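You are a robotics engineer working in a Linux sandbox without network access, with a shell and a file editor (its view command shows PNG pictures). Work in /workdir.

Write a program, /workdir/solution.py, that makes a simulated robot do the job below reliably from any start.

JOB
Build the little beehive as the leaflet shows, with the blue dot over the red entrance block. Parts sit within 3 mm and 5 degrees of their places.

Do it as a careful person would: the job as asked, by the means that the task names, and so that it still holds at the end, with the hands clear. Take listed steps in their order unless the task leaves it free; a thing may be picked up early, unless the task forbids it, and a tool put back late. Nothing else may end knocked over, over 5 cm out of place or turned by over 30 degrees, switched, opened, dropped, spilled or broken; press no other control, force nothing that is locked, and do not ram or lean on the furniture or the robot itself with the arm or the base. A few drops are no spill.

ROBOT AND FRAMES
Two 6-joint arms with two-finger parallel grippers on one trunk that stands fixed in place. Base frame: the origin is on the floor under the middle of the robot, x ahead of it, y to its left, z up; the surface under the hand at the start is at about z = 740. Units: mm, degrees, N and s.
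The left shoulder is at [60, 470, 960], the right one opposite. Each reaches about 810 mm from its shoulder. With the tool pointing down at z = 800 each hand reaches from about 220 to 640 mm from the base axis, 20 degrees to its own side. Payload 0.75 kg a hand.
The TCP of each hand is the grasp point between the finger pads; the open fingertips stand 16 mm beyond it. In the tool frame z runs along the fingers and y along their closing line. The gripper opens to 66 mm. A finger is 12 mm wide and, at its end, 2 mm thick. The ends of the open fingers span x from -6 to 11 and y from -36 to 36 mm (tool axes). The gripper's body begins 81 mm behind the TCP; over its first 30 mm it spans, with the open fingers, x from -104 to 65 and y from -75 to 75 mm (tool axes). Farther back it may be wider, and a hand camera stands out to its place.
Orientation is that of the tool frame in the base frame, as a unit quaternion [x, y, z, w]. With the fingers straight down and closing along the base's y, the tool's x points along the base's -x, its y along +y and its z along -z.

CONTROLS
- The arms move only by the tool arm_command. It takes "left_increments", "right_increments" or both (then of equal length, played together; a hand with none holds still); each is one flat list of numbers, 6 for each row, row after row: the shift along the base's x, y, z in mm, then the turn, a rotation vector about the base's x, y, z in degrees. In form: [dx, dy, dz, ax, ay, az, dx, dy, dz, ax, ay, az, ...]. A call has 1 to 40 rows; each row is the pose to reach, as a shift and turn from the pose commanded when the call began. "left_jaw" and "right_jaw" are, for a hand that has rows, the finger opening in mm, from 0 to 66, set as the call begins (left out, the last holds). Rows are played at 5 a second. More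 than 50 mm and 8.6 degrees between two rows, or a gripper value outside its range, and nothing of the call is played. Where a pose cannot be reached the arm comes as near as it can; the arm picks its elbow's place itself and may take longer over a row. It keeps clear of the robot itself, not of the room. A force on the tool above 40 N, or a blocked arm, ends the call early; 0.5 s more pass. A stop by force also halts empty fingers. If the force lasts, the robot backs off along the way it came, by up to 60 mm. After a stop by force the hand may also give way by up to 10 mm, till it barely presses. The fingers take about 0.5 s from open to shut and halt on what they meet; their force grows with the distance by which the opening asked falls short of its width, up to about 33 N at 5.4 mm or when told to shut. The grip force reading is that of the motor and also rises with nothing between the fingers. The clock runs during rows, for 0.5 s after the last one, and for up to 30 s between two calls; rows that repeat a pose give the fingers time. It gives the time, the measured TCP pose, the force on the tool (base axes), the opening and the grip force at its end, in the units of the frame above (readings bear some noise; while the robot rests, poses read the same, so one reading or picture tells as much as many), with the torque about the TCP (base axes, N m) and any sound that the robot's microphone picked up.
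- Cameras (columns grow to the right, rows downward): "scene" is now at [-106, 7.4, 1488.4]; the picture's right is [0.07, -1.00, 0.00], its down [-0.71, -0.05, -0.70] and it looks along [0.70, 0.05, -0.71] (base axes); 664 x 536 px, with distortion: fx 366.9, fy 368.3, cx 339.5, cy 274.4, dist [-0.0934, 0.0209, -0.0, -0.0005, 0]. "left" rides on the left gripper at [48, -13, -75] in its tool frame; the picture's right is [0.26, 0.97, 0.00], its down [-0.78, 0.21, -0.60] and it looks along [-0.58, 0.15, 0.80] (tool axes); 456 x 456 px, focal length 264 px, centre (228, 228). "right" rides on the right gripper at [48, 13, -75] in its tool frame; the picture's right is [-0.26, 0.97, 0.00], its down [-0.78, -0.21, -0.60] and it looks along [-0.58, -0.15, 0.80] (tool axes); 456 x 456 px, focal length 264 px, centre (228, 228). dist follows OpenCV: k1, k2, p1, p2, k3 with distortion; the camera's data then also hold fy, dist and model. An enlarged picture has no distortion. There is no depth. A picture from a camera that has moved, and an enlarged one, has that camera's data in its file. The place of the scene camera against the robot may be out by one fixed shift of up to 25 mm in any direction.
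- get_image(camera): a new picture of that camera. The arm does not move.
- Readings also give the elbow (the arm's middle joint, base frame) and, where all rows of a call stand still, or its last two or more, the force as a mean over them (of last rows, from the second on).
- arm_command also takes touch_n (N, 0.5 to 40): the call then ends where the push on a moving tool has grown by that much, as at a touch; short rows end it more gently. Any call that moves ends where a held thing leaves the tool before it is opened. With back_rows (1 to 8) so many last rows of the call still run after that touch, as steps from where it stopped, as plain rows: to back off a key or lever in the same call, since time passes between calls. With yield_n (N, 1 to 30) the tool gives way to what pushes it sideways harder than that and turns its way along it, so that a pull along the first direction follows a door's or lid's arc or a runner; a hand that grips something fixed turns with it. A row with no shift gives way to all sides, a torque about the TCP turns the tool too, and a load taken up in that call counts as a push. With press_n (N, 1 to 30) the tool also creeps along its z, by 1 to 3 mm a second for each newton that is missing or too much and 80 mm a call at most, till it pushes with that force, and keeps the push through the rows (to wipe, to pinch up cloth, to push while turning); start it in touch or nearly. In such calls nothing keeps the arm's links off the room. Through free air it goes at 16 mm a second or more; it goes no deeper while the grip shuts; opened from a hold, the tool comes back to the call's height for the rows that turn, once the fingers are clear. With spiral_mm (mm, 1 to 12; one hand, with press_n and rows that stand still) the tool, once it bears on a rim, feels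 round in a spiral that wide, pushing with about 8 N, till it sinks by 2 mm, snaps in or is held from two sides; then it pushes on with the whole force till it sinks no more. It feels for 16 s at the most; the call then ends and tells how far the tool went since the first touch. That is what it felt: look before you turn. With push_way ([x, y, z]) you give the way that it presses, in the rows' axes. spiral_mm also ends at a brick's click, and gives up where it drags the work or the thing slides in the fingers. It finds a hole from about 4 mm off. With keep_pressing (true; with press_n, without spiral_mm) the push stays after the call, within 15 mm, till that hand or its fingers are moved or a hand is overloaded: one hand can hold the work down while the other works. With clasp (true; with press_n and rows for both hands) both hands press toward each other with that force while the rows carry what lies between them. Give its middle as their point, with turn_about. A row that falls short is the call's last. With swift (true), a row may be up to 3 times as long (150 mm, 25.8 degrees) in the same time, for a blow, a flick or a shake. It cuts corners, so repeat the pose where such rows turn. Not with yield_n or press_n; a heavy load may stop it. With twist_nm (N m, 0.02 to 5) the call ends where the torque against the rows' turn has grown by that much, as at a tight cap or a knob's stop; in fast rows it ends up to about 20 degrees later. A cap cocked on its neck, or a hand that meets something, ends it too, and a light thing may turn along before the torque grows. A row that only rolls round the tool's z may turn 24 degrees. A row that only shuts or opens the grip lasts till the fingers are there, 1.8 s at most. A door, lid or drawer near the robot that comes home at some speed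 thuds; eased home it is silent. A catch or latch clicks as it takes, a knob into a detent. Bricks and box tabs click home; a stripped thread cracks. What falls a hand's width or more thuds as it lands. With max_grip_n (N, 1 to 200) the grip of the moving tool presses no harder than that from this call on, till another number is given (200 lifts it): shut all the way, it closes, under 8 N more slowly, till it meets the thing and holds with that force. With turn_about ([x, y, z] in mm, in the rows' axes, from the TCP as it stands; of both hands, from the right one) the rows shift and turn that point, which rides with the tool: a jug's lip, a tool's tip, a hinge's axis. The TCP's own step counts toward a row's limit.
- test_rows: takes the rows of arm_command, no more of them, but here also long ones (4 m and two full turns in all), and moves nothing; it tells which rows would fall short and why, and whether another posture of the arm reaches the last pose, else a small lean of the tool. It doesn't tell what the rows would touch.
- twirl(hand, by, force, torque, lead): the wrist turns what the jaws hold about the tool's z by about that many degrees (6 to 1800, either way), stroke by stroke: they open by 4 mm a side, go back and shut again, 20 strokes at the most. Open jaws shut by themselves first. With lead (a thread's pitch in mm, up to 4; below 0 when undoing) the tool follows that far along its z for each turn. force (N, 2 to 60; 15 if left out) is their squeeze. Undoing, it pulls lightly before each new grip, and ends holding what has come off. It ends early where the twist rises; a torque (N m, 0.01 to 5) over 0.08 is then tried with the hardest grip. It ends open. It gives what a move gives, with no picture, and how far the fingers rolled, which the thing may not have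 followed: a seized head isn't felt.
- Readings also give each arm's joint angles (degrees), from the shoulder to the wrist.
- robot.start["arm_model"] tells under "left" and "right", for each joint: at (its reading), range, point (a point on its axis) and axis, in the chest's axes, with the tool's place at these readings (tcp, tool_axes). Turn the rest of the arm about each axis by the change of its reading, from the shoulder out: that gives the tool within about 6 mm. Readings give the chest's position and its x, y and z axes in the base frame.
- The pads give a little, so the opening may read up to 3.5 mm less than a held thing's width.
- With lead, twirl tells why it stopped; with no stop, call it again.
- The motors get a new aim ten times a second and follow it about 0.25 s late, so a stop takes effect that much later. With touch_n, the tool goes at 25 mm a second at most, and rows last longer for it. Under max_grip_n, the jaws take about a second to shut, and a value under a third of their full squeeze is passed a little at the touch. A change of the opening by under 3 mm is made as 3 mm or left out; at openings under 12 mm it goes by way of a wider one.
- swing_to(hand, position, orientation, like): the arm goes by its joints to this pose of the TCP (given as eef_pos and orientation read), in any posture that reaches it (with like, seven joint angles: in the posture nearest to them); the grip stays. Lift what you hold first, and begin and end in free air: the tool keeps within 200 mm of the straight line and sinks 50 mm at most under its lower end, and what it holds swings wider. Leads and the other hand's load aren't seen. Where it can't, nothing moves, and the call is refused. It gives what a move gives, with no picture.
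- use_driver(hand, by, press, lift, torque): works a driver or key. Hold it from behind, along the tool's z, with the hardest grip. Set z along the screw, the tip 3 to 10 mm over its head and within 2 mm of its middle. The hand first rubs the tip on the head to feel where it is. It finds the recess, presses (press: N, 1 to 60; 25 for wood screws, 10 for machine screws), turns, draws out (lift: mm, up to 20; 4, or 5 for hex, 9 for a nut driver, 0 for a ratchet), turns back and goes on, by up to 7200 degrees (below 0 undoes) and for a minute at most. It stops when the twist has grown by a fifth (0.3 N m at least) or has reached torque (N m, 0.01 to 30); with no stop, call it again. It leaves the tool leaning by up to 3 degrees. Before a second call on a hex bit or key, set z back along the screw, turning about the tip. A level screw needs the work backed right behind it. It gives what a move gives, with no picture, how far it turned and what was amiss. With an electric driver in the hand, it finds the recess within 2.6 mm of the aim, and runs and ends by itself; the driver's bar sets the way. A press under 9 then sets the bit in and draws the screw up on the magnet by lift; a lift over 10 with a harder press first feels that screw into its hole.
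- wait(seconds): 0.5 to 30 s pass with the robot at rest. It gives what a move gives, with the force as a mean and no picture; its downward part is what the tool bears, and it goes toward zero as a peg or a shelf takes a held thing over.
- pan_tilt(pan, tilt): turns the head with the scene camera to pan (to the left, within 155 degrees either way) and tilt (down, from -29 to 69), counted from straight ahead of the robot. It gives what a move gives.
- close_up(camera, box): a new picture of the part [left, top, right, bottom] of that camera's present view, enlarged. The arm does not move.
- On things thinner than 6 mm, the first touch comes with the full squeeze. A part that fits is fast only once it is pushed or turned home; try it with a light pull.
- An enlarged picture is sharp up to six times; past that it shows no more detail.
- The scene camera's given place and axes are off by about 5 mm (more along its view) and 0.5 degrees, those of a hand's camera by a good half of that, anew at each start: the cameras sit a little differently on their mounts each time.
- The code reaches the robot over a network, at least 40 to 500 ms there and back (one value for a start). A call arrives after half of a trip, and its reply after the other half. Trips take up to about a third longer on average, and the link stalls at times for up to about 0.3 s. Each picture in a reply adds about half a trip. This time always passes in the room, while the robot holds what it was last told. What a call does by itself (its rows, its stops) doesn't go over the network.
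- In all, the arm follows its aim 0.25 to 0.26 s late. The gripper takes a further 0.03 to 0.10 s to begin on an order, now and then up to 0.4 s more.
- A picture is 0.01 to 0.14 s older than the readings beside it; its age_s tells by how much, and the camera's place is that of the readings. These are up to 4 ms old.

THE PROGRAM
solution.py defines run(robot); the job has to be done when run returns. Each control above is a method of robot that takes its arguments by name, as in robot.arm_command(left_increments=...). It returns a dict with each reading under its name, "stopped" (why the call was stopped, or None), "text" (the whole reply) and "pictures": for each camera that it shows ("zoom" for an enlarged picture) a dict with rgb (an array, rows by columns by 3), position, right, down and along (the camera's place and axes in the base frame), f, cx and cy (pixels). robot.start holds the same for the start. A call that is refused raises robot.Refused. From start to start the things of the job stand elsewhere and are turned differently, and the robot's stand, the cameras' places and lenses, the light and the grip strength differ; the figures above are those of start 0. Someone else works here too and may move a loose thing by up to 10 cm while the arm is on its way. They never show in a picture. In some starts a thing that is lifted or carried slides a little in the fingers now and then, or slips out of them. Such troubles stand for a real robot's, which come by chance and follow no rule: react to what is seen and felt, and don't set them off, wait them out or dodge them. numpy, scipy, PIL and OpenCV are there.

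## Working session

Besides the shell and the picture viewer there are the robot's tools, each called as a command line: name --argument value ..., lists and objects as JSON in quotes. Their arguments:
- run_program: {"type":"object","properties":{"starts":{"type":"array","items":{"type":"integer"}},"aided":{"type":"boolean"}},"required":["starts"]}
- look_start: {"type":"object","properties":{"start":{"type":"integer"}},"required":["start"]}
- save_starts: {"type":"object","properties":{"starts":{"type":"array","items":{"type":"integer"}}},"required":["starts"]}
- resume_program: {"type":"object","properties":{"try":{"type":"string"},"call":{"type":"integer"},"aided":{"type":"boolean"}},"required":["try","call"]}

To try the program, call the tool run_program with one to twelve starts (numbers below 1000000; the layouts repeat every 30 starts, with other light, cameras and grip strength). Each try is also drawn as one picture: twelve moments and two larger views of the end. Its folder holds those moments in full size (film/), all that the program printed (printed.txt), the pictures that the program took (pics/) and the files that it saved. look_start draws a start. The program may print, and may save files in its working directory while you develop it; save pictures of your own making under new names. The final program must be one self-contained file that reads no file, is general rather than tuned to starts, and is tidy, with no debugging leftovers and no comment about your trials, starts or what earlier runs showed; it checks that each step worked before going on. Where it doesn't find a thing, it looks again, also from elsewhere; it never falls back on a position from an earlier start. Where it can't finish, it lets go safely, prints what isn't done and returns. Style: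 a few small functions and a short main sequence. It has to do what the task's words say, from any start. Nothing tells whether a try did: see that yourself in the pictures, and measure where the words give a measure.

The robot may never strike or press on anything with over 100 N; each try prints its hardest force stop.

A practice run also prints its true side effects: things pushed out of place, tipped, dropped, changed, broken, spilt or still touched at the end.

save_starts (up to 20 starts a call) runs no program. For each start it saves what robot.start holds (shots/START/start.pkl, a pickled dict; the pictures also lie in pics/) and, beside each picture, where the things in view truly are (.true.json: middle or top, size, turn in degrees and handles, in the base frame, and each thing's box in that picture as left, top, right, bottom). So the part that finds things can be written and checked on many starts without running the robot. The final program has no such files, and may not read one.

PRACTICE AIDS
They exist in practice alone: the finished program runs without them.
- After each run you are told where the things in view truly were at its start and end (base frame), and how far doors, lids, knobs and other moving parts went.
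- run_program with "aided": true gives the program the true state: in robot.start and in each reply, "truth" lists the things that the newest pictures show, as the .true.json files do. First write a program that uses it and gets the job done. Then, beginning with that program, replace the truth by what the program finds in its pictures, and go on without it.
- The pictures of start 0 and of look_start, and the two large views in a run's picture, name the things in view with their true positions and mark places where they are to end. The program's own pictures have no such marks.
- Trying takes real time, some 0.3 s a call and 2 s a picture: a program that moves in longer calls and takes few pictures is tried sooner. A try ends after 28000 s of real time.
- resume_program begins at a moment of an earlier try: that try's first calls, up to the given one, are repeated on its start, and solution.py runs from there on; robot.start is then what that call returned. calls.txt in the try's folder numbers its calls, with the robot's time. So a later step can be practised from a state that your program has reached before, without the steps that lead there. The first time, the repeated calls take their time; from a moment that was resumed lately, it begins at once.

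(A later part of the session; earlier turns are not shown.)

```bash
cd /workdir; cat src/f_find.py src/g_plan.py
```

```text
# ---------------------------------------------------------------- finding things anywhere on the table

CELL = 6
AREA = np.stack(np.meshgrid(np.arange(140, 900, CELL), np.arange(-680, 740, CELL), indexing='ij'), -1)
NOWHERE = move(z=-5000)
LOOKS_LIKE = np.eye(len(COLOURS), dtype=np.float32)
LOOKS_LIKE[[WOOD, WHITE, GREY, GREY, COMB, COMB, COMB], [WHITE, GREY, ROBOT, WHITE, ROBOT, TABLE, WOOD]] = 0.8, *[0.5] * 6


def area_pixels(view, height):
    return view.project(np.dstack([AREA, np.full(AREA.shape[:2], TABLE_Z + height)]))[0]


def colour_labels(view):
    """For each pixel the material nearest to its colour, judged against the colour of the table."""
    def nearest(colours, table):
        costs = [(colours - c).var(-1) + 0.03 * (colours - c).mean(-1) ** 2 for c in COLOURS - COLOURS[TABLE] + table]
        return np.argmin(costs, axis=0).astype(np.uint8)

    colours, pixels = np.log(view.smooth), area_pixels(view, 0)[15:-30, 30:-20]
    samples, table = lookup(colours, pixels)[view.shows(pixels)], COLOURS[TABLE]
    for _ in range(4):
        table = np.median(np.vstack([samples[nearest(samples, table) == TABLE], table]), axis=0)
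    return nearest(colours, table)


def table_top(view, labels):
    """Which cells of the area lie within the outline of the table."""
    pixels = area_pixels(view, 0)
    bare = np.uint8((lookup(np.float32(labels == TABLE), pixels) > 0.5) & view.shows(pixels))
    _, patches, stats, _ = cv2.connectedComponentsWithStats(cv2.morphologyEx(bare, cv2.MORPH_OPEN, np.ones((5, 5))))
    cells = cv2.findNonZero(np.uint8((patches > 0) & (stats[patches, cv2.CC_STAT_AREA] > 300)))
    return np.zeros_like(bare) if cells is None else cv2.fillConvexPoly(np.zeros_like(bare), cv2.convexHull(cells), 1)


def safe_ground(top, bodies):
    """The cells between these bodies, and those close to them that lie well within the table's outline."""
    cells = (np.vstack([apply(body.pose, body.shape.corners) for body in bodies])[:, 1::-1] - AREA[0, 0, ::-1]) / CELL
    inside = cv2.fillConvexPoly(np.zeros_like(top), cv2.convexHull(cells.astype(np.int32)), 1)
    return inside | cv2.dilate(inside, np.ones((17, 17))) & cv2.erode(top, np.ones((7, 7)))


def likely_spots(world, view, labels, body, count=5):
    """Places where a patch of the body's colour and size shows that no other body accounts for."""
    likeness = LOOKS_LIKE[[b.shape.materials[0] for b in world.riders(body)]].max(0)
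    pixels = area_pixels(view, body.shape.middle[2])
    mask = lookup(likeness[labels], pixels) * view.shows(pixels) * table_top(view, labels)
    mask[mask > 0] *= cast(world.others(), view.camera.pose[:3, 3], view.rays(pixels[mask > 0]))[2] == TABLE
    size = body.shape.radius / CELL
    heat = cv2.GaussianBlur(mask, (0, 0), 0.4 * size) - 0.7 * cv2.GaussianBlur(mask, (0, 0), 0.8 * size)
    least = max(0.02, 0.3 * heat.max())
    for _ in range(count):
        if heat.max() > least:
            spot = AREA[np.unravel_index(heat.argmax(), heat.shape)]
            heat[norm(AREA - spot, axis=2) < 0.8 * body.shape.radius] = 0
            yield spot


def rating(edges, labels, offsets=np.zeros((1, 1, 2)), stride=1):
    """How well the picture shows these edges and the colours beside them, at each pixel offset."""
    count = sum(map(len, edges))
    every, scores = slice(None, None, 1 + count * offsets.size // 300000), [np.zeros((1, *offsets.shape[:2]))]
    for e in edges:
        scores.append(agreement(e, every, offsets, stride))
        for side, material in zip((-4, 4), e.beside):
            where = (e.pixels() + side * e.across)[every, None, None] + offsets + 0.5
            u, v = np.moveaxis(np.clip(where, 0, e.view.size - 1).astype(int), -1, 0)
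            scores[-1] += 0.25 * LOOKS_LIKE[material[every, None, None], labels[v, u]]
    return np.vstack(scores).mean(0) * count / (count + 25)


def slide(world, view, labels, body, T, half=14):
    """Slide the body over the table from pose T to where it agrees best with the view."""
    world.put(body, T)
    (pixel,), (depth,) = view.project([body.middle])
    stride = np.clip(np.round(0.6 * body.shape.radius * view.f / depth / half), 1, 9)
    grid = stride * np.stack(np.meshgrid(*[np.arange(-half, half + 1)] * 2), -1)
    scores = rating(edges_of(world, [view], world.riders(body)), labels, grid, stride)
    ray, eye = view.rays(pixel + grid.reshape(-1, 2)[[scores.argmax()]])[0], view.camera.pose[:3, 3]
    return scores.max(), move(*eye + ray * (body.middle - eye)[2] / min(ray[2], -0.1) - body.middle) @ T


def best_fit(world, views, body, guesses, spread, labels=None):
    """Fit the body from each guess and keep the best. Gives its support."""
    start = world.state()
    results = [(0, 0, start)]
    for T in guesses:
        world.restore(start)
        world.put(body, T, body.parent)
        world.loosen(body, spread)
        borne = fit(world, views, world.riders(body))
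        looks = 0 if labels is None else rating(edges_of(world, views, world.riders(body)), labels).item()
        results.append((borne + 2 * looks, borne, world.state()))
    _, borne, state = max(results, key=lambda result: result[0])
    world.restore(state)
    return borne


def locate(world, view, body, stances):
    """Search the whole view for the body, resting on the table in one of these stances. Gives its support."""
    world.put(body, NOWHERE)
    labels = colour_labels(view)
    guesses = [move(*spot, TABLE_Z) @ stance for spot in likely_spots(world, view, labels, body) for stance in stances]
    for kept in (16, 6):
        slid = sorted((slide(world, view, labels, body, T) for T in guesses), key=lambda guess: -guess[0])
        guesses = [T for _, T in slid[:kept]]
    return best_fit(world, [view], body, guesses, (8, 8, 0.1, 0, 0, 5), labels)


# ---------------------------------------------------------------- planning

Hold = namedtuple('Hold', 'point heading width tilt cost')
HOLDS = {
    'block': [*[Hold((x, 0, 13), 0, 15, 50, abs(x) / 40) for x in (0, -21, 21)], Hold((0, 0, 11.5), 90, 60, 50, 2)],
    'box': [Hold((4, y, 95), 0, 7.2, 40, 0) for y in (-61.4, 61.4)],
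    'screen': [Hold((0, y, 112), 90, 5, 70, abs(y) / 30) for y in (0, -45, 45)],
    'feeder': [Hold((0, 0, 104), 0, 4, 20, 0), *[Hold((x, 0, 106), 0, 4, 30, 0.5) for x in (-6, 6)],
               *[Hold((x, 0, 108.5), 0, 4, 35, 1.5) for x in (-6, 6)], Hold((0, 0, 102), 90, 36, 50, 0.5),
               *[Hold((0, y, z), 90, 36, 80, 1) for y in (-34, 34) for z in (70, 100)]],
    'frame': [Hold((0, 0, 97), 90, 8, 50, 0), Hold((0, 0, 99.5), 90, 8, 50, 1.5),
              *[Hold((0, y, 83), 90, 20, 70, 1) for y in (-47, 47)]],
    'board': [Hold((0, 0, 19), heading, 24, 50, 0) for heading in range(0, 180, 15)],
    'roof': [Hold((0, 0, 67), 0, 18, 40, 0)],
}
STANDS_ALONE = ('block', 'feeder', 'board', 'roof', 'box')
FITS_LOOSELY = ('feeder', 'frame')
CAN_BE_PASSED = ('screen', 'feeder', 'frame')
MEETINGS, MEETING_COSTS = zip(*[(move(x, y, 1050) @ rx(lean) @ rz(yaw), 2 + abs(lean) / 100 + abs(y) / 700) for x, y, yaw, lean
                                in product((290, 370), (-70, 0, 70), range(0, 360, 20), (-20, 0, 20))])
FRAME_SLOTS = [move(x, 0, 12) for x in range(-100, 61, 40)]
PAD = move(3.5, 0, 10)
BACK = move(z=-50)
PLAYS = {18: 0, 12: 0.1, 8: 0.4, 6: 0.8, 4: 1.6, 2: 2.8, 1: 4}
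LEAST_PLAY = 6
HAND_GAP = 20
Grasp = namedtuple('Grasp', 'local width cost')
Visit = namedtuple('Visit', 'cost reach grasp jaw seat')
Plan = namedtuple('Plan', 'cost take meeting leave')
cost_of = attrgetter('cost')


def grasps(part):
    """Tool poses on a part, in its frame. Leaning a little, with the camera on top, shows the most."""
    for hold, turn in product(HOLDS[part.name], (0, 180)):
        for tilt in range(-hold.tilt, hold.tilt + 1, 10):
            T = tool(hold.point, hold.heading + turn, tilt) @ inv(PAD)
            if room(fingers_at(T, hold.width + 6) + [(SHAPES['palm'], T)], [(part.shape, np.eye(4))], 2) > 0.8:
                yield Grasp(T, hold.width, hold.cost + ((tilt - 10) / 40) ** 2)


def lift_for(world, part, T):
    """How far a part has to rise from pose T to be clear of all that stands close by."""
    near = [other for other in world.others(part) if other[0].materials[0] != ROBOT and other[0] is not SHAPES['leaflet']
            and room([(part.shape, T)], [other], 15) < 15]
    top = max([apply(U, shape.corners)[:, 2].max() for shape, U in near], default=TABLE_Z)
    return top - TABLE_Z - headroom([(part.shape, T)]) + 22


def hover(arm, part, T, grip, height):
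    """The tool pose that holds a part this high over pose T. A loosely fitting part leans toward an arm that is short."""
    T = move(z=height) @ T
    way = arm.base.local[:3, 3] - apply(T @ grip, (0, 0, -200))
    lean = np.clip((norm(way) - 580) / 4.5, 0, 13 * (height / 150) ** 2 * (part.name in FITS_LOOSELY))
    return pose(T[:3, 3], lean * unit(np.cross((0, 0, 1), way))) @ move(*-T[:3, 3]) @ T @ grip


class Seat(namedtuple('Seat', 'on local gates')):
    """A part's place on another body (or on the table), and the heights over it at which the part could catch."""

    def pose(self, height=0):
        return move(z=height) @ (self.on.pose if self.on else np.eye(4)) @ self.local

    def height(self, part):
        return (inv(self.pose()) @ part.pose)[2, 3]

    def miss(self, part):
        return apply(inv(self.pose()), part.middle) - part.shape.middle

    def aim(self, arm, height, offset=(0, 0)):
        return hover(arm, arm.load, self.pose() @ move(*offset), inv(arm.load.local), height)


def stations(arm, part, T, grip, lift):
    """Tool poses with the part at T, drawn back from it, and with the part lifted."""
    return [T @ grip, T @ grip @ BACK, *[hover(arm, part, T, grip, share * lift) for share in (0.6, 1)]]


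def visit(reach, grasp, part, seat, lift, obstacles):
    """What it takes to fetch or leave a part at a seat with this grasp; None where that cannot be done."""
    poses = stations(reach.arm, part, seat.pose(), grasp.local, lift)
    cost, poses = reach.strain(*poses), [*poses, between(*poses[:2], 0.4)]
    if cost == np.inf:
        return None
    limbs = [solid for U in poses for solid in reach.limbs(reach.angles(U)) + fingers_at(U, grasp.width + LEAST_PLAY)[2:]]
    cramp = 1 - leeway(limbs, obstacles, 12) / 12
    for play in PLAYS if cramp < 0.75 else ():
        fingers = [solid for U in poses for solid in fingers_at(U, grasp.width + play)]
        if grasp.width + play <= WIDE and leeway(fingers, obstacles, 2) >= 0.5 + play / 12:
            jaw = max(grasp.width + max(play, LEAST_PLAY), 12)
            return Visit(cost + grasp.cost / 2 + 6 * cramp ** 2 + PLAYS[play], reach, grasp, jaw, seat)


def visits(rig, part, seats, choices):
    """The possible visits to these seats with these choices of (reach, grasp), the best first."""
    obstacles, lifts = rig.around(part), [lift_for(rig.world, part, seat.pose()) for seat in seats if choices]
    found = [visit(*choice, part, seat, lift, obstacles) for seat, lift in zip(seats, lifts) for choice in choices]
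    return sorted(filter(None, found), key=cost_of)


def joined(takes, endings):
    """Plans that begin with one of these visits and go on like one of these plans, the best first."""
    plans = [plan._replace(cost=take.cost + plan.cost, take=take) for take, plan in product(takes, endings)
             if take.reach is plan.take.reach and take.grasp is plan.take.grasp]
    return sorted(plans, key=cost_of)


def direct(leaves):
    """Endings in which the hand that has the part also leaves it."""
    return [Plan(leave.cost, leave, None, leave) for leave in leaves]


def hands_clear(a, b):
    """Whether two hands have room beside each other in these visits to one part."""
    fingers = [fingers_at(v.grasp.local, v.grasp.width + max(PLAYS)) for v in (a, b)]
    palms = [[(SHAPES['palm'], v.grasp.local)] for v in (a, b)]
    return (room(palms[0], palms[1] + fingers[1], HAND_GAP) >= HAND_GAP
            and room(palms[1], fingers[0], HAND_GAP) >= HAND_GAP and room(*fingers, 12) >= 12)


def passed(rig, part, givers, leaves):
    """Endings in which the hand that has the part passes it to the other one in the air."""
    obstacles, strains = rig.around(part), {}
    poses = [T @ move(z=-part.shape.high[2]) for T in MEETINGS]
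    for giver in givers if part.name in CAN_BE_PASSED else ():
        for taker in islice((v for v in leaves if v.reach is not giver.reach and hands_clear(giver, v)), 1):
            for v in (giver, taker):
                if id(v) not in strains:
                    strains[id(v)] = np.array([v.reach.strain(T @ v.grasp.local, T @ v.grasp.local @ BACK) for T in poses])
            costs = MEETING_COSTS + strains[id(giver)] + strains[id(taker)]
            for k in costs.argsort()[:min(12, np.isfinite(costs).sum())]:
                limbs = [v.reach.limbs(v.reach.angles(poses[k] @ v.grasp.local)) for v in (giver, taker)]
                if room(*limbs) >= HAND_GAP and room([(part.shape, poses[k]), *limbs[0], *limbs[1]], obstacles) >= 25:
                    yield Plan(taker.cost + costs[k], giver, poses[k], taker)
                    break


def free_seats(rig, part, groups, count=1000):
    """Empty slots of the rack for a frame, else free spots of the table within reach of some visit of each group."""
    obstacles, points = rig.around(part), np.insert(AREA[rig.table > 0], 2, TABLE_Z + 14, axis=1)
    for seat in [Seat(rig.things['rack'], T, [18]) for T in FRAME_SLOTS if part.name == 'frame']:
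        if all(norm(seat.miss(frame)) > 25 for frame in rig.frames):
            yield seat
    for group in groups:
        points = points[np.any([norm((points - r.base[:3, 3])[:, :2], axis=1) < 700 for r in {v.reach for v in group}], 0)]
    for shape, T in obstacles:
        points = points[shape.clearance(apply(inv(T), points)) > part.shape.high[:2].min() + 12]
    for x, y, _ in RNG.permutation(np.repeat(points, 8, axis=0))[:count * (part.name in STANDS_ALONE)]:
        T = move(x, y, TABLE_Z) @ rz(RNG.uniform(0, 360))
        if rig.on_table(apply(T, 0.7 * part.shape.corners)) and room([(part.shape, T)], obstacles, 12) >= 12:
            yield Seat(None, T, [0])


def visits_like(rig, part, seat, some):
    """Visits to a seat with the three grasps among these visits that suit it best."""
    costs = np.array([v.cost + v.reach.strain(seat.pose() @ v.grasp.local) for v in some])
    return visits(rig, part, [seat], [(some[k].reach, some[k].grasp) for k in costs.argsort()[:3] if costs[k] < np.inf])


def stopovers(rig, part, takes, endings):
    """Plans that first set the part down where it can be taken as one of the endings needs it."""
    onward = [plan.take._replace(cost=plan.cost) for plan in endings]
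    for seat in free_seats(rig, part, (takes, onward)) if endings else ():
        for rest in joined(visits_like(rig, part, seat, onward), endings)[:1]:
            for plan in joined(takes, direct(visits_like(rig, part, seat, takes)))[:1]:
                yield plan._replace(cost=plan.cost + rest.cost + 3)


def takes_of(rig, part):
    """All ways to get the part into a hand, and all choices of (reach, grasp)."""
    reaches, holder = {arm: Reach(arm) for arm in rig.arms}, rig.holder(part)
    choices = list(product(reaches.values(), grasps(part)))
    if not holder:
        return visits(rig, part, [Seat(None, part.pose, [])], choices), choices
    held = reaches[holder], Grasp(inv(part.local), holder.opening + 1, 0)
    return [Visit(0, *held, None, None)], choices + [held]


def choose_plan(rig, part, seats):
    """The best way to bring a part to one of these seats, or else a step nearer to that; None if there is none."""
    takes, choices = takes_of(rig, part)
    leaves, grips = visits(rig, part, seats, choices), [Visit(0, *choice, None, None) for choice in choices]
    plans = joined(takes, direct(leaves))
    for worth, more in ((4, lambda: joined(takes, islice(passed(rig, part, takes, leaves), 6))),
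                        (6, lambda: stopovers(rig, part, takes, direct(leaves))),
                        (9, lambda: stopovers(rig, part, takes, list(passed(rig, part, grips, leaves))))):
        if takes and all(plan.cost > worth for plan in plans):
            plans += islice(more(), 25)
    return min(plans, key=cost_of, default=None)


def clearing_plan(rig, part, seats):
    """Another part that stands in the way of this one, and a plan that sets it aside."""
    wanted = [(part.shape, T) for T in (part.pose, seats[0].pose())]
    for other in (rig.things[name] for name in STANDS_ALONE):
        there, gap = other.local, room([(other.shape, other.pose)], wanted, 200)
        if other is not part and other.parent is None and gap < 200:
            other.local = NOWHERE
            helps, other.local = choose_plan(rig, part, seats), there
            takes, plans = takes_of(rig, other)[0] if helps else [], []
            for seat in free_seats(rig, other, [takes]) if takes else ():
                if room([(other.shape, seat.pose())], wanted, 300) > gap + 60:
                    plans += joined(takes, direct(visits_like(rig, other, seat, takes)))
            if plans:
                return other, min(plans, key=lambda plan: plan.cost + apart(there, plan.leave.seat.pose(), 200, 90))
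    raise Trouble(f'no hand can bring the {part.name} to its place')


def spaced(reach, corners):
    """Joint angles along a chain of postures, as far apart as the rows of a call may be."""
    fine = np.vstack([np.linspace(a, b, 16) for a, b in zip(corners, corners[1:])])
    poses = [reach.pose(angles) for angles in fine]
    way = np.cumsum([0] + [apart(A, B, 32, 5.5) + 1e-6 for A, B in zip(poses, poses[1:])])
    return list(np.transpose([np.interp(eased(way[-1]) * way[-1], way, column) for column in fine.T]))


def detours(reach, start, goal):
    """Chains of postures from start to goal, the plainest first."""
    def raised(angles, height, aside=(0, 0)):
        T = reach.pose(angles)
        inward = height * np.interp(angles[2], (30, 70), (0.5, 0)) * unit((reach.base - T)[:2, 3])
        higher = reach.angles(move(*inward + aside, height) @ T)
        return np.clip(angles + (higher - angles + 180) % 360 - 180, *LIMITS.T)

    yield [start, goal]
    for height in (40, 90, 160):
        up, over = raised(start, height), raised(goal, height)
        yield from ([start, up, goal], [start, over, goal], [start, up, over, goal])
    for size in np.linspace(5, 40, 150):
        up, over = (raised(end, RNG.uniform(0, 200), RNG.normal(0, size, 2)) for end in (start, goal))
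        yield [start, up, np.clip((up + over) / 2 + RNG.normal(0, size, 6), *LIMITS.T), over, goal]


def travel(arm, goal):
    """Go through free air to these joint angles."""
    reach, obstacles = Reach(arm), arm.world.others(arm.links[0])

    def clearance(angles):
        return leeway(reach.solids(angles), obstacles, 25)

    ends = [(angles, clearance(angles) - 3) for angles in (arm.angles, goal)]
    for corners in detours(reach, arm.angles, goal):
        path = spaced(reach, corners)
        if all(clearance(q) >= min(22, *[least + 0.4 * norm(q - end) for end, least in ends]) for q in RNG.permutation(path)):
            return arm.play(path)
    raise Trouble(f'the {arm.name} arm finds no free way')


def viewpoint(rig, arm, points, keep_off=()):
    """Joint angles from which this arm's camera sees the points best, from another side than the scene camera."""
    reach, centre, options = Reach(arm), np.mean(points, axis=0), []
    obstacles = rig.world.others(arm.links[0]) + list(keep_off)
    scene_way = unit(centre - rig.scene.body.pose[:3, 3])
    for heading, tilt, distance, roll in product(range(0, 360, 20), (30, 45, 60, 75), (250, 330, 420, 520), (-50, 0, 50)):
        T = tool(centre, heading, tilt - 15) @ rz(roll) @ move(z=-distance) @ ry(15) @ move(-48, 0, 75)
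        way = unit(centre - apply(T, (48, 0, -75)))
        options.append((reach.strain(T) + distance / 500 - norm(np.cross(way, scene_way))
                        + norm(reach.angles(T) - arm.angles) / 600, T))
    best = (np.inf, arm.rest)
    for cost, T in sorted(options, key=lambda option: option[0]):
        if cost < best[0]:
            solids, eye = reach.solids(reach.angles(T)), apply(T, (48, 0, -75))
            if leeway(solids, obstacles, 50) >= 50:
                hidden = cast(obstacles, eye, unit(points - eye))[0] < norm(points - eye, axis=1) - 3
                best = min(best, (cost + 3 * hidden.mean(), reach.angles(T)), key=lambda option: option[0])
    return best[1]
```

```bash
cd /workdir; cat src/h_skill.py src/i_main.py; cat build.sh dev_tail.py dev_extra.py
```

```text
# ---------------------------------------------------------------- looking

ON_TABLE = np.array([1, 1, 0.05, 0.02, 0.02, 0.5])
IN_SLOT = np.array([1, 1, 0.3, 0.3, 1, 0.5])
IN_HAND = np.array([1, 0.15, 1, 0.5, 1.2, 0.4])
LOOKOUTS = [((400, 360, 1040), 60, 30), ((330, 140, 1030), 10, 40), ((390, 200, 1040), -110, 30),
            ((330, 120, 1020), 180, 20), ((500, 150, 1050), -80, 25), ((540, 400, 1050), -60, 25)]
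SEEN, CLEARLY_SEEN = 0.35, 0.62


class Rig:
    """The robot, and the things of the job."""

    def __init__(self, robot):
        self.world = world = World()
        self.arms = [Arm(robot, world, name) for name in ('left', 'right')]
        world.add('trunk', parent=self.arms[0].base)
        for arm in self.arms[::-1]:
            arm.swing_to_rest()
        robot.pan_tilt(pan=5, tilt=52)
        picture = robot.get_image(camera='scene')['pictures']['scene']
        turn = Rotation.from_matrix(np.transpose([picture[k] for k in ('right', 'down', 'along')])).as_rotvec(degrees=True)
        self.scene = Camera(robot, 'scene', world.add('eye', pose(picture['position'], turn), None, (11, 11, 13, 0.5, 0.5, 0.5)))
        self.things = {name: world.add(name, NOWHERE, None, np.zeros(6))
                       for name in ('roof', 'feeder', 'leaflet', 'box', 'rack', 'floor', 'board', 'block')}
        self.things['screen'] = world.add('screen', move(100, 0, 12) @ ry(2), self.things['rack'], 2 * IN_SLOT)
        self.frames = [world.add('frame', T, self.things['rack'], IN_SLOT) for T in FRAME_SLOTS]
        self.table = None

    def other(self, arm):
        return self.arms[arm is self.arms[0]]

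    def holder(self, part):
        return next((arm for arm in self.arms if arm.load is part), None)

    def around(self, part):
        """Shape and pose of everything but the arms and this part."""
        return self.world.others(part, *[arm.links[0] for arm in self.arms])

    def loose(self):
        return [body for body in (*self.things.values(), *self.frames) if body.parent is None]

    def on_table(self, points):
        cells = np.clip((points[:, :2] - AREA[0, 0]) / CELL, 0, np.array(AREA.shape[:2]) - 1).astype(int)
        return self.table[cells[:, 0], cells[:, 1]].all()


def outline_of(*bodies):
    return np.vstack([apply(body.pose, body.shape.points) for body in bodies])


def views_of(points, cameras):
    return [view for view in (camera.view(points) for camera in cameras) if view]


def track(world, views, body, spread, frame=None):
    """Fit a body that should be near its believed place, and farther off if it is not. Gives its support."""
    start, results = world.state(), []
    for factor, doubt in ((1, 0), (3, 0.02), (8, 0.05)):
        world.restore(start)
        world.loosen(body, factor * spread, frame)
        results.append((fit(world, views, world.riders(body)) - doubt, world.state()))
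        if results[-1][0] > CLEARLY_SEEN:
            break
    borne, state = max(results, key=lambda result: result[0])
    world.restore(state if borne > SEEN else start)
    return borne


def go_to_lookout(arm, lookout):
    (x, y, z), heading, tilt = lookout
    travel(arm, Reach(arm).angles(tool((x, y * arm.side, z), heading * arm.side, tilt)))


def retire(arm):
    if np.abs(arm.angles - arm.rest).max() > 5:
        travel(arm, arm.rest)


def open_wide(arm):
    if arm.opening < WIDE - 5:
        arm.grip(WIDE)


def vantages(rig):
    """The scene camera with both arms out of its way, then the cameras of the free hands from place to place."""
    for arm in rig.arms:
        retire(arm)
    yield rig.scene
    for arm in rig.arms:
        for lookout in () if arm.load else LOOKOUTS[3:] + LOOKOUTS[:3]:
            go_to_lookout(arm, lookout)
            open_wide(arm)
            yield arm.camera
        retire(arm)


def dot_is_wrong(world, view, box):
    """Whether the view shows the blue dot on the box's back, or none on its front."""
    spots, eye = apply(box.pose, [(0, -66, 45), (0, 66, 45)]), view.camera.pose[:3, 3]
    pixels = view.project(spots)[0]
    seen = view.shows(pixels) & (cast(world.others(), eye, unit(spots - eye))[0] > norm(spots - eye, axis=1))
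    red, _, blue = lookup(view.smooth, pixels).T
    return (seen & ((blue > 1.4 * red) != (True, False))).any()


def spot(rig, camera, view, body):
    """Look for a body all over one view, and make sure of it in an enlarged one."""
    world, yaws = rig.world, range(-130, -49, 10) if body.name == 'leaflet' else range(0, 360, 12)
    if locate(world, view, body, [rz(yaw) for yaw in yaws]) > 0.15:
        views, turns = views_of(outline_of(*world.riders(body)), [camera]), [0, 180] if body.name == 'floor' else [0]
        if body.name == 'box' and any(dot_is_wrong(world, near, body) for near in views):
            turns = [180]
        if best_fit(world, views, body, [body.pose @ rz(turn) for turn in turns], 6 * ON_TABLE) > SEEN:
            return True
    world.put(body, NOWHERE)
    return False


def find(rig, body):
    if not any(spot(rig, camera, camera.view(), body) for camera in vantages(rig)):
        raise Trouble(f'the {body.name} is nowhere to be seen')


def best_of_three(world, views, bodies):
    start, results = world.state(), []
    for _ in range(3):
        results.append((fit(world, views, bodies), world.state()))
        world.restore(start)
    world.restore(max([(0.45, start), *results], key=lambda result: result[0])[1])


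def calibrate(rig, arm):
    """Learn where the hand camera sits from the fingers, and the arm's errors from the things on the table."""
    postures, views = [], []
    for lookout in LOOKOUTS[:4]:
        go_to_lookout(arm, lookout)
        postures.append(arm.angles)
        views.append(arm.camera.view())
    best_of_three(rig.world, views, arm.fingers[:2])
    for angles, view in zip(postures, views):
        arm.assume(angles)
        best_of_three(rig.world, [view], [b for b in (*rig.things.values(), *rig.frames) if b.name != 'leaflet'])
    retire(arm)


def survey(rig):
    view = rig.scene.view()
    missing = [body for body in rig.loose() if not spot(rig, rig.scene, view, body)]
    for arm in rig.arms:
        calibrate(rig, arm)
    for body in missing:
        find(rig, body)
    rig.table = safe_ground(table_top(view, colour_labels(view)), rig.loose())


def review(rig):
    """Find anew whatever no longer stands where it did."""
    view, gone = rig.scene.view(), []
    for body in rig.loose():
        edges = edges_of(rig.world, [view], rig.world.riders(body))
        if body.pose[2, 3] < 0 or (sum(map(len, edges)) > body.shape.radius / 2 and support(edges) < 0.25):
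            gone.append(body)
    for body in gone:
        find(rig, body)


def watch_load(rig, arm, views, factor):
    """See how the part lies in the fingers."""
    if not arm.holds() or track(rig.world, views, arm.load, factor * IN_HAND, arm.hand.pose @ PAD) < SEEN:
        raise Trouble(f'the {arm.load.name} is not in the {arm.name} hand as it should be')


def watch_part(rig, part, cameras):
    """See where a part is, whether it stands on the table, sits in something or is held."""
    views = views_of(outline_of(part), cameras)
    if rig.holder(part):
        return watch_load(rig, rig.holder(part), views, 1.5)
    stand = next(body for body in rig.loose() if part.rides_on(body))
    if track(rig.world, views, stand, ON_TABLE) < SEEN or (part.parent and track(rig.world, views, part, IN_SLOT) < SEEN):
        raise Trouble(f'the {part.name} is not where it was')


# ---------------------------------------------------------------- handling

FEELERS = np.array([(0, 0), (0, 0), (1, 1), (-1, -1), (0, 0), (1, -1), (-1, 1), (0, 0), (2, 2), (-2, -2), (2, -2), (-2, 2)]) * 0.8


def make_way(arm, solids):
    if room(Reach(arm).solids(arm.angles), solids, 60) < 60:
        retire(arm)


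def swept(visit, part, T, lift):
    """What the arm and the part take up on a visit to pose T."""
    reach, grip = visit.reach, visit.grasp.local
    return [solid for U in stations(reach.arm, part, T, grip, lift)
            for solid in (*reach.limbs(reach.angles(U)), *fingers_at(U, WIDE), (part.shape, U @ inv(grip)))]


def close_on(rig, arm, part, grasp, jaw):
    """Bring the open hand to the part, steered by the cameras, and take hold of it."""
    cameras, expected = [arm.camera, rig.scene], part.pose
    travel(arm, Reach(arm).angles(part.pose @ grasp.local @ BACK))
    arm.grip(jaw)
    for back, tolerance in ((22, 2.5), (0, 1.1)):
        watch_part(rig, part, cameras)
        if apart(expected, part.pose, 15, 10) > 1:
            raise Trouble(f'the {part.name} has moved')
        arm.settle(part.pose @ grasp.local @ move(z=-back), tolerance)
    arm.grip(0)
    if not grasp.width - 4 < arm.opening < grasp.width + 3:
        raise Trouble(f'the {arm.name} hand missed the {part.name}')
    arm.load, arm.held_width = part, arm.opening
    rig.world.put(part, part.pose, arm.hand)
    rig.world.loosen(part, (0.7, 1, 0.7, 2, 1, 1.5), arm.hand.pose @ PAD)


def let_go(arm, jaw):
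    arm.grip(min(jaw, WIDE))
    arm.load = None
    arm.line(arm.hand.pose @ BACK)


def lift_out(arm):
    """Raise the load till it is clear of all that stands close by."""
    part, T, lift = arm.load, arm.load.pose, lift_for(arm.world, arm.load, arm.load.pose)
    for height in np.arange(lift, 3, -45)[::-1]:
        arm.line(hover(arm, part, T, inv(part.local), height), 7, free=height == lift)


def pick(rig, part, visit):
    arm = visit.reach.arm
    make_way(rig.other(arm), swept(visit, part, part.pose, lift_for(rig.world, part, part.pose)))
    close_on(rig, arm, part, visit.grasp, visit.jaw)
    lift_out(arm)


def hand_over(rig, part, plan):
    giver, taker = plan.take.reach.arm, plan.leave.reach.arm
    make_way(taker, swept(plan.take, part, plan.meeting, 0))
    travel(giver, Reach(giver).angles(plan.meeting @ inv(part.local)))
    watch_part(rig, part, [giver.camera, rig.scene])
    close_on(rig, taker, part, plan.leave.grasp, min(plan.leave.grasp.width + max(PLAYS), WIDE))
    let_go(giver, giver.opening + 14)


def look_at_seat(rig, arm, seat, factor):
    """See with all three cameras how the held part stands to its seat."""
    lower = apply(seat.pose(max(0, seat.height(arm.load) - 50)), arm.load.shape.points)
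    views = views_of(np.vstack([outline_of(arm.load), lower]), [arm.camera, rig.other(arm).camera, rig.scene])
    if seat.on and track(rig.world, views, rig.things['floor'], 0.5 * ON_TABLE) < SEEN:
        raise Trouble('the hive is not where it was')
    watch_load(rig, arm, views, factor)


def sink(arm, seat, offset):
    """Lower the part in short steps, each of which shows whether it has caught. Tells whether it got home."""
    while True:
        now = seat.height(arm.load)
        gate = max(g for g in (*seat.gates, -np.inf) if g < now + 1.5)
        goal = max(gate - 5 if now < gate + 8 else max(gate + 4, now - 16), -1.5)
        arm.line(seat.aim(arm, goal, offset), 3.5, free=False)
        if goal < 0 or seat.height(arm.load) > goal + 3:
            return seat.height(arm.load) < 2


def centre(arm, seat):
    """Where the part has come down beside the middle of its seat, raise it a little and set it down again."""
    offset = np.zeros(2)
    for tolerance in (1.2, 1.3, 1.5, 1.7):
        if norm(seat.miss(arm.load)[:2]) > tolerance:
            arm.line(seat.aim(arm, 4, offset), 3.5, free=False)
            offset -= 0.5 * seat.miss(arm.load)[:2]
            arm.line(seat.aim(arm, -1.5, offset), 2.5, free=False)
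            offset -= 0.3 * seat.miss(arm.load)[:2]


def insert(rig, arm, seat):
    """Lower the part into its seat. Where it catches, raise it a little, look again and feel round."""
    part, height = arm.load, seat.gates[0] + 6
    look_at_seat(rig, arm, seat, 2)
    arm.settle(seat.aim(arm, max(height, seat.height(part))), 2)
    for count, offset in enumerate(FEELERS):
        arm.line(seat.aim(arm, height), 5, free=count == 0)
        if not offset.any():
            look_at_seat(rig, arm, seat, 1)
        if height > seat.gates[0] + 2:
            arm.settle(seat.aim(arm, height - 1.5, offset))
        if sink(arm, seat, offset):
            return centre(arm, seat)
        height = seat.height(part) + 6
    raise Trouble(f'the {part.name} does not go into its place')


def place(rig, part, visit):
    arm, seat, lift = visit.reach.arm, visit.seat, lift_for(rig.world, part, visit.seat.pose())
    watcher, solids = rig.other(arm), swept(visit, part, seat.pose(), lift)
    points = apply(seat.pose(seat.gates[0] + 7), part.shape.points)
    travel(watcher, viewpoint(rig, watcher, points, [solid for solid in solids if solid[0] is not part.shape]))
    open_wide(watcher)
    travel(arm, Reach(arm).angles(seat.aim(arm, lift)))
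    insert(rig, arm, seat)
    rig.world.put(part, part.pose, seat.on)
    rig.world.loosen(part, (1.5, 1.5, 1.5, 1, 1, 1))
    let_go(arm, visit.jaw)
    watch_part(rig, part, [arm.camera, watcher.camera, rig.scene])


def withdraw(rig, arm):
    """Take the hand out of whatever it was doing, with its load if it still has one."""
    if arm.load and not arm.holds():
        rig.world.put(arm.load, NOWHERE)
        arm.load = None
    if arm.load:
        lift_out(arm)
    elif room(fingers_at(arm.hand.pose, arm.opening), rig.world.others(arm.links[0])) < 15:
        let_go(arm, max(arm.opening + LEAST_PLAY, 14))


def recover(rig):
    for arm in sorted(rig.arms, key=lambda arm: arm.load is not None):
        withdraw(rig, arm)
        retire(arm)
    review(rig)


# ---------------------------------------------------------------- the job

def is_seated(part, seats):
    middle = move(*part.shape.middle)
    return any(part.parent is seat.on and apart(seat.pose() @ middle, part.pose @ middle, 2.3, 3.5) < 1 for seat in seats)


def handiest(rig, parts, seats):
    """Of some like parts the one to take next, and the plan for it."""
    options = []
    for part in [part for part in parts if part.parent is not rig.things['rack']][:1] or parts:
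        if all(plan.cost > 5.5 for _, plan in options):
            options += [(part, plan) for plan in [choose_plan(rig, part, seats)] if plan]
    return min(options, key=lambda option: option[1].cost) if options else clearing_plan(rig, part, seats)


def carry(rig, part, plan):
    if not rig.holder(part):
        pick(rig, part, plan.take)
    if plan.meeting is not None:
        hand_over(rig, part, plan)
    place(rig, part, plan.leave)


def fit_part(rig, parts, seat):
    """Bring one of these like parts to the seat, see that it sits there and strike it off the list."""
    seats = [seat] if parts[0].name == 'box' else [seat, seat._replace(local=seat.local @ rz(180))]
    prepare = review
    for _ in range(6):
        try:
            prepare(rig)
            carry(rig, *handiest(rig, parts, seats))
            prepare = review
        except Trouble:
            prepare = recover
        for part in parts:
            if is_seated(part, seats):
                return parts.remove(part)
    raise Trouble(f'the {parts[0].name} does not sit in its place')


def leaflet_steps(rig):
    things, frames = {name: [body] for name, body in rig.things.items()}, list(rig.frames)
    floor, box = rig.things['floor'], rig.things['box']
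    return [(things['block'], Seat(floor, move(0, -57.5, 23.8), [16])),
            (things['box'], Seat(floor, move(z=39.7), [12])),
            (things['screen'], Seat(box, move(50, 0, -16), [110, 84])),
            (things['feeder'], Seat(box, move(74.5, 0, -16), [126, 100])),
            *[(frames, Seat(box, move(x, 0, 5.8), [26, 7])) for x in (-80, 32, -52, 4, -24)],
            (things['board'], Seat(box, move(z=105), [5])),
            (things['roof'], Seat(box, move(z=95), [20]))]


def run(robot):
    rig = Rig(robot)
    survey(rig)
    for parts, seat in leaflet_steps(rig):
        fit_part(rig, parts, seat)
    for arm in rig.arms:
        retire(arm)
#!/bin/bash
# build.sh [python list of step indices | None | final]
cd /workdir
cat src/?_*.py > solution.py
if [ "$1" != final ]; then
echo "_ONLY = ${1:-None}" >> solution.py
echo "_TRACED = 'survey calibrate find spot fit_part choose_plan clearing_plan pick close_on hand_over place look_at_seat insert let_go viewpoint travel recover review'" >> solution.py
cat dev_tail.py dev_extra.py >> solution.py
fi
python -c "import ast;ast.parse(open('solution.py').read())" && wc -l solution.py


# ================================================================ development only
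import zlib as _zlib, time as _time, pickle as _pickle, traceback as _tb, os as _os, functools as _ft
np.set_printoptions(precision=1, suppress=True, linewidth=200)
_S = dict(depth=0, n=0, truth=[], rig=None, t=0, pic=0, log=None, shots=0)
def _log(*a):
    if _S['log'] is None: _S['log'] = open(_DIR + 'log.txt', 'w', buffering=1)
    print(f"{_S['n']:4d} {_S['t']:5.0f} " + ' ' * _S['depth'] + ' '.join(str(x) for x in a), file=_S['log'])
_DIR = ''
class _Robot:
    def __init__(s, r):
        s.r, s.start, s.Refused, s.rec = r, r.start, r.Refused, []
        s.rec.append(('start', {}, r.start))
    def __getattr__(s, name):
        def call(**kw):
            try: reply = getattr(s.r, name)(**kw)
            except s.Refused as e:
                _log('REFUSED', name, e); s.rec.append((name, kw, str(e))); raise
            _S['n'] += 1; _S['t'] = reply.get('time', _S['t'])
            if reply.get('truth') and reply.get('pictures'): _S['truth'] = reply['truth']
            keep = {k: v for k, v in reply.items() if k not in ('pictures', 'text')}
            if reply.get('pictures'):
                keep['pictures'] = {k: dict(p, rgb=None, sum=int(p['rgb'].sum())) for k, p in reply['pictures'].items()}
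                for p in reply['pictures'].values(): p['n'] = _S['n']
            s.rec.append((name, kw, keep))
            if name == 'arm_command':
                for h in ('left', 'right'):
                    if h + '_increments' in kw:
                        r = np.reshape(kw[h + '_increments'], (-1, 6))
                        extra = {k: v for k, v in kw.items() if 'increments' not in k}
                        _log('.', h[0], len(r), r[-1], extra or '', 'at', reply[h + '_eef_pos'], 'F', reply[h + '_contact_force'], 'op', reply[h + '_opening'], reply[h + '_finger_force'],
                             reply['stopped'] or '', *[f'{k}={v}' for k, v in reply.items() if 'sound' in k or 'heard' in k])
            elif name != 'close_up': _log('.', name, reply.get('stopped') or '')
            new = set(reply) - _S.setdefault('keys', set(s.start) | {'truth'})
            new = {k for k in new if 'times' not in k and 'allow' not in k and 'mean' not in k}
            if new: _S['keys'] |= new; _log('NEWKEYS', {k: reply[k] for k in new})
            return reply
        return call
def _p(T):
    return f"{T[:3,3]} {Rotation.from_matrix(T[:3,:3]).as_euler('xyz',degrees=True)}"
def _name(x):
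    if isinstance(x, (Body, Arm, Camera)): return x.name
    if isinstance(x, (int, float, np.floating)): return f'{x:.2f}'
    if isinstance(x, str): return x
    if isinstance(x, list) and x and isinstance(x[0], Body): return x[0].name
    if isinstance(x, Grasp): return f'G({x.width},{apply(x.local@PAD,(0,0,0))},tilt {np.degrees(np.arcsin(x.local[2,0])):.0f},side {np.degrees(np.arcsin(x.local[2,1])):.0f})'
    if isinstance(x, Visit): return f'V({x.reach.arm.name} {x.cost:.1f} {_name(x.grasp)})'
    if isinstance(x, Plan): return f'P({x.cost:.1f} {_name(x.take)} {"-" if x.meeting is None else _p(x.meeting)} {_name(x.leave)} {_p(x.leave.seat.pose())})'
    return ''
def _trace(fn):
    @_ft.wraps(fn)
    def w(*a, **k):
        _log('>', fn.__name__, *filter(None, map(_name, a))); _S['depth'] += 1; t = _time.process_time()
        try: r = fn(*a, **k)
        except Exception as e:
            _log('!', fn.__name__, repr(e)); raise
        finally: _S['depth'] -= 1
        if _name(r) or _time.process_time() - t > 5: _log('<', fn.__name__, _name(r), f'cpu {_time.process_time()-t:.1f}')
        return r
    return w
_View_init = View.__init__
def _vi(s, picture, camera):
    _View_init(s, picture, camera); s.n = picture.get('n', 0)
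View.__init__ = _vi
def _shot(world, views, bodies, tag):
    if not views: return
    _S.setdefault('snaps', []).append(dict(n=_S['n'], views=[(v.n, v.camera.pose) for v in views], solids=[(b.name, b.pose) for b in world.solids]))
def _true(body):
    c = [t for t in (_S['truth']['things'] if isinstance(_S['truth'], dict) else _S['truth']) if t['name'].endswith(body.name)]
    if not c: return ''
    t = min(c, key=lambda t: norm(np.array(t['centre']) - body.middle))
    return f"TRUE d={np.array(t['centre'])-body.middle} yaw {t['yaw']} tilt {t['tilt']} z {t['foot_top_z']}"
def _event(world, views, body, fn, args):
    B = list({id(x): x for x in world.unsure + world.solids}.values()); ix = {id(x): k for k, x in enumerate(B)}
    ev = dict(n=_S['n'], fn=fn, body=ix[id(body)], views=[(v.n, ix[id(v.camera)]) for v in views], args=args[:2], truth=_S['truth'],
              bodies=[(x.name, x.local, ix.get(id(x.parent)), x.slot) for x in B], cov=_zlib.compress(np.triu(world.covariance).tobytes(), 1))
    _S.setdefault('events', []).append(ev); return ev
def _seen(fn):
    def w(world, views, body, *a, **k):
        before = body.pose; ev = _event(world, views, body, fn.__name__, a); r = fn(world, views, body, *a, **k); ev['result'] = r
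        views = views if isinstance(views, list) else [views]
        _log('=', fn.__name__, body.name, f'{r:.2f}', [round(float(support(edges_of(world, [v], world.riders(body)))), 2) for v in views], _p(body.pose), 'd', twist(inv(before) @ body.pose), _true(body))
        _shot(world, views, [b for b in world.solids if b.shape.materials[0] != ROBOT or 'finger' in b.name], fn.__name__)
        return r
    return w
for _n in _TRACED.split():
    if _n in globals(): globals()[_n] = _trace(globals()[_n])
track, best_fit = _seen(track), _seen(best_fit)
_fit = fit
def fit(world, views, bodies):
    import sys
    r = _fit(world, views, bodies)
    if sys._getframe(1).f_code.co_name not in ('track', 'best_fit'):
        _log('= fit', len(bodies), f'{r:.2f}'); _shot(world, views, [b for b in world.solids if b.shape.materials[0] != ROBOT or 'finger' in b.name], 'fit')
    return r
_settle = Arm.settle
def _st(s, T, *a, **k):
    _settle(s, T, *a, **k); _log('settled', twist(inv(T) @ s.hand.pose).round(2).tolist(), 'q', s.angles)
Arm.settle = _st
_play = Arm.play
def _pl(s, path, free=True, **k):
    r = dict(n=_S['n'], arm=s.name, start=s.angles, cmd0=s.command, goal=path[-1], before=path[max(0, len(path) - 4)], rows=len(path), sag=s.sag, fric=s.friction, free=free, opts=k, load=s.load and s.load.name)
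    _play(s, path, free, **k); _S.setdefault('plays', []).append(dict(r, cmd=s.command, end=s.angles))
Arm.play = _pl
_centre = centre
def centre(arm, seat):
    a, n = seat.miss(arm.load), _S['n']; _centre(arm, seat)
    if _S['n'] > n: _log('CENTRE', arm.load.name, (_S['n'] - n) // 2, a, seat.miss(arm.load))
_sink = sink
def sink(arm, seat, offset):
    a = twist(inv(seat.pose()) @ arm.load.pose); r = _sink(arm, seat, offset)
    _log('SINK', arm.load.name, bool(r), offset, 'from', a, 'to', twist(inv(seat.pose()) @ arm.load.pose)); return r
_is_seated = is_seated
def is_seated(part, seats):
    m = move(*part.shape.middle); r = _is_seated(part, seats)
    if part.parent is not _S['rig'].things['rack']: _log('SEATED', part.name, r, min((twist(inv(s.pose() @ m) @ part.pose @ m) for s in seats), key=norm), _true(part))
    return r
_Rig_init = Rig.__init__
def _ri(s, robot):
    _S['rig'] = s; _Rig_init(s, robot)
Rig.__init__ = _ri
_steps = leaflet_steps
def leaflet_steps(rig):
    return [s for k, s in enumerate(_steps(rig)) if _ONLY is None or k in _ONLY]
_run = run
def run(robot):
    r = _Robot(robot); t = _time.process_time()
    try: _run(r)
    except Exception:
        _log(_tb.format_exc()); print(_tb.format_exc()[-400:])
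    finally:
        rig = _S['rig']
        if rig and hasattr(rig, 'frames'):
            for arm in rig.arms: _log(arm.name, 'errors', Reach(arm).errors, 'base', twist(inv(arm.nominal) @ arm.base.local), 'sag', arm.sag.round(2).tolist(), 'fric', arm.friction.round(2).tolist())
            for b in (*rig.things.values(), *rig.frames): _log('END', b.name, _p(b.pose), 'rel', _p(inv(rig.things['floor'].pose) @ b.pose))
        _pickle.dump(_S.get('plays', []), open(_DIR + 'plays.pkl', 'wb'))
        _pickle.dump(_S.get('events', []), open(_DIR + 'events.pkl', 'wb'))
        _pickle.dump(r.rec, open(_DIR + 'rec.pkl', 'wb'))
        _pickle.dump(list({s['n']: s for s in _S.get('snaps', [])}.values()), open(_DIR + 'snaps.pkl', 'wb'))
        print('calls', _S['n'], 'time', _S['t'], 'cpu', round(_time.process_time() - t))
_withdraw = withdraw
def withdraw(rig, arm):
    lost = arm.load if arm.load and not arm.holds() else None
    if lost: T = lost.pose
    _withdraw(rig, arm)
    if lost:
        for a in rig.arms: retire(a)
        rig.world.put(lost, T); rig.scene.view(); rig.scene.view(apply(move(z=-80) @ T, lost.shape.corners), 120)
        _log('DROP', lost.name, 'from', _p(T), _true(lost)); raise SystemError('drop')
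```

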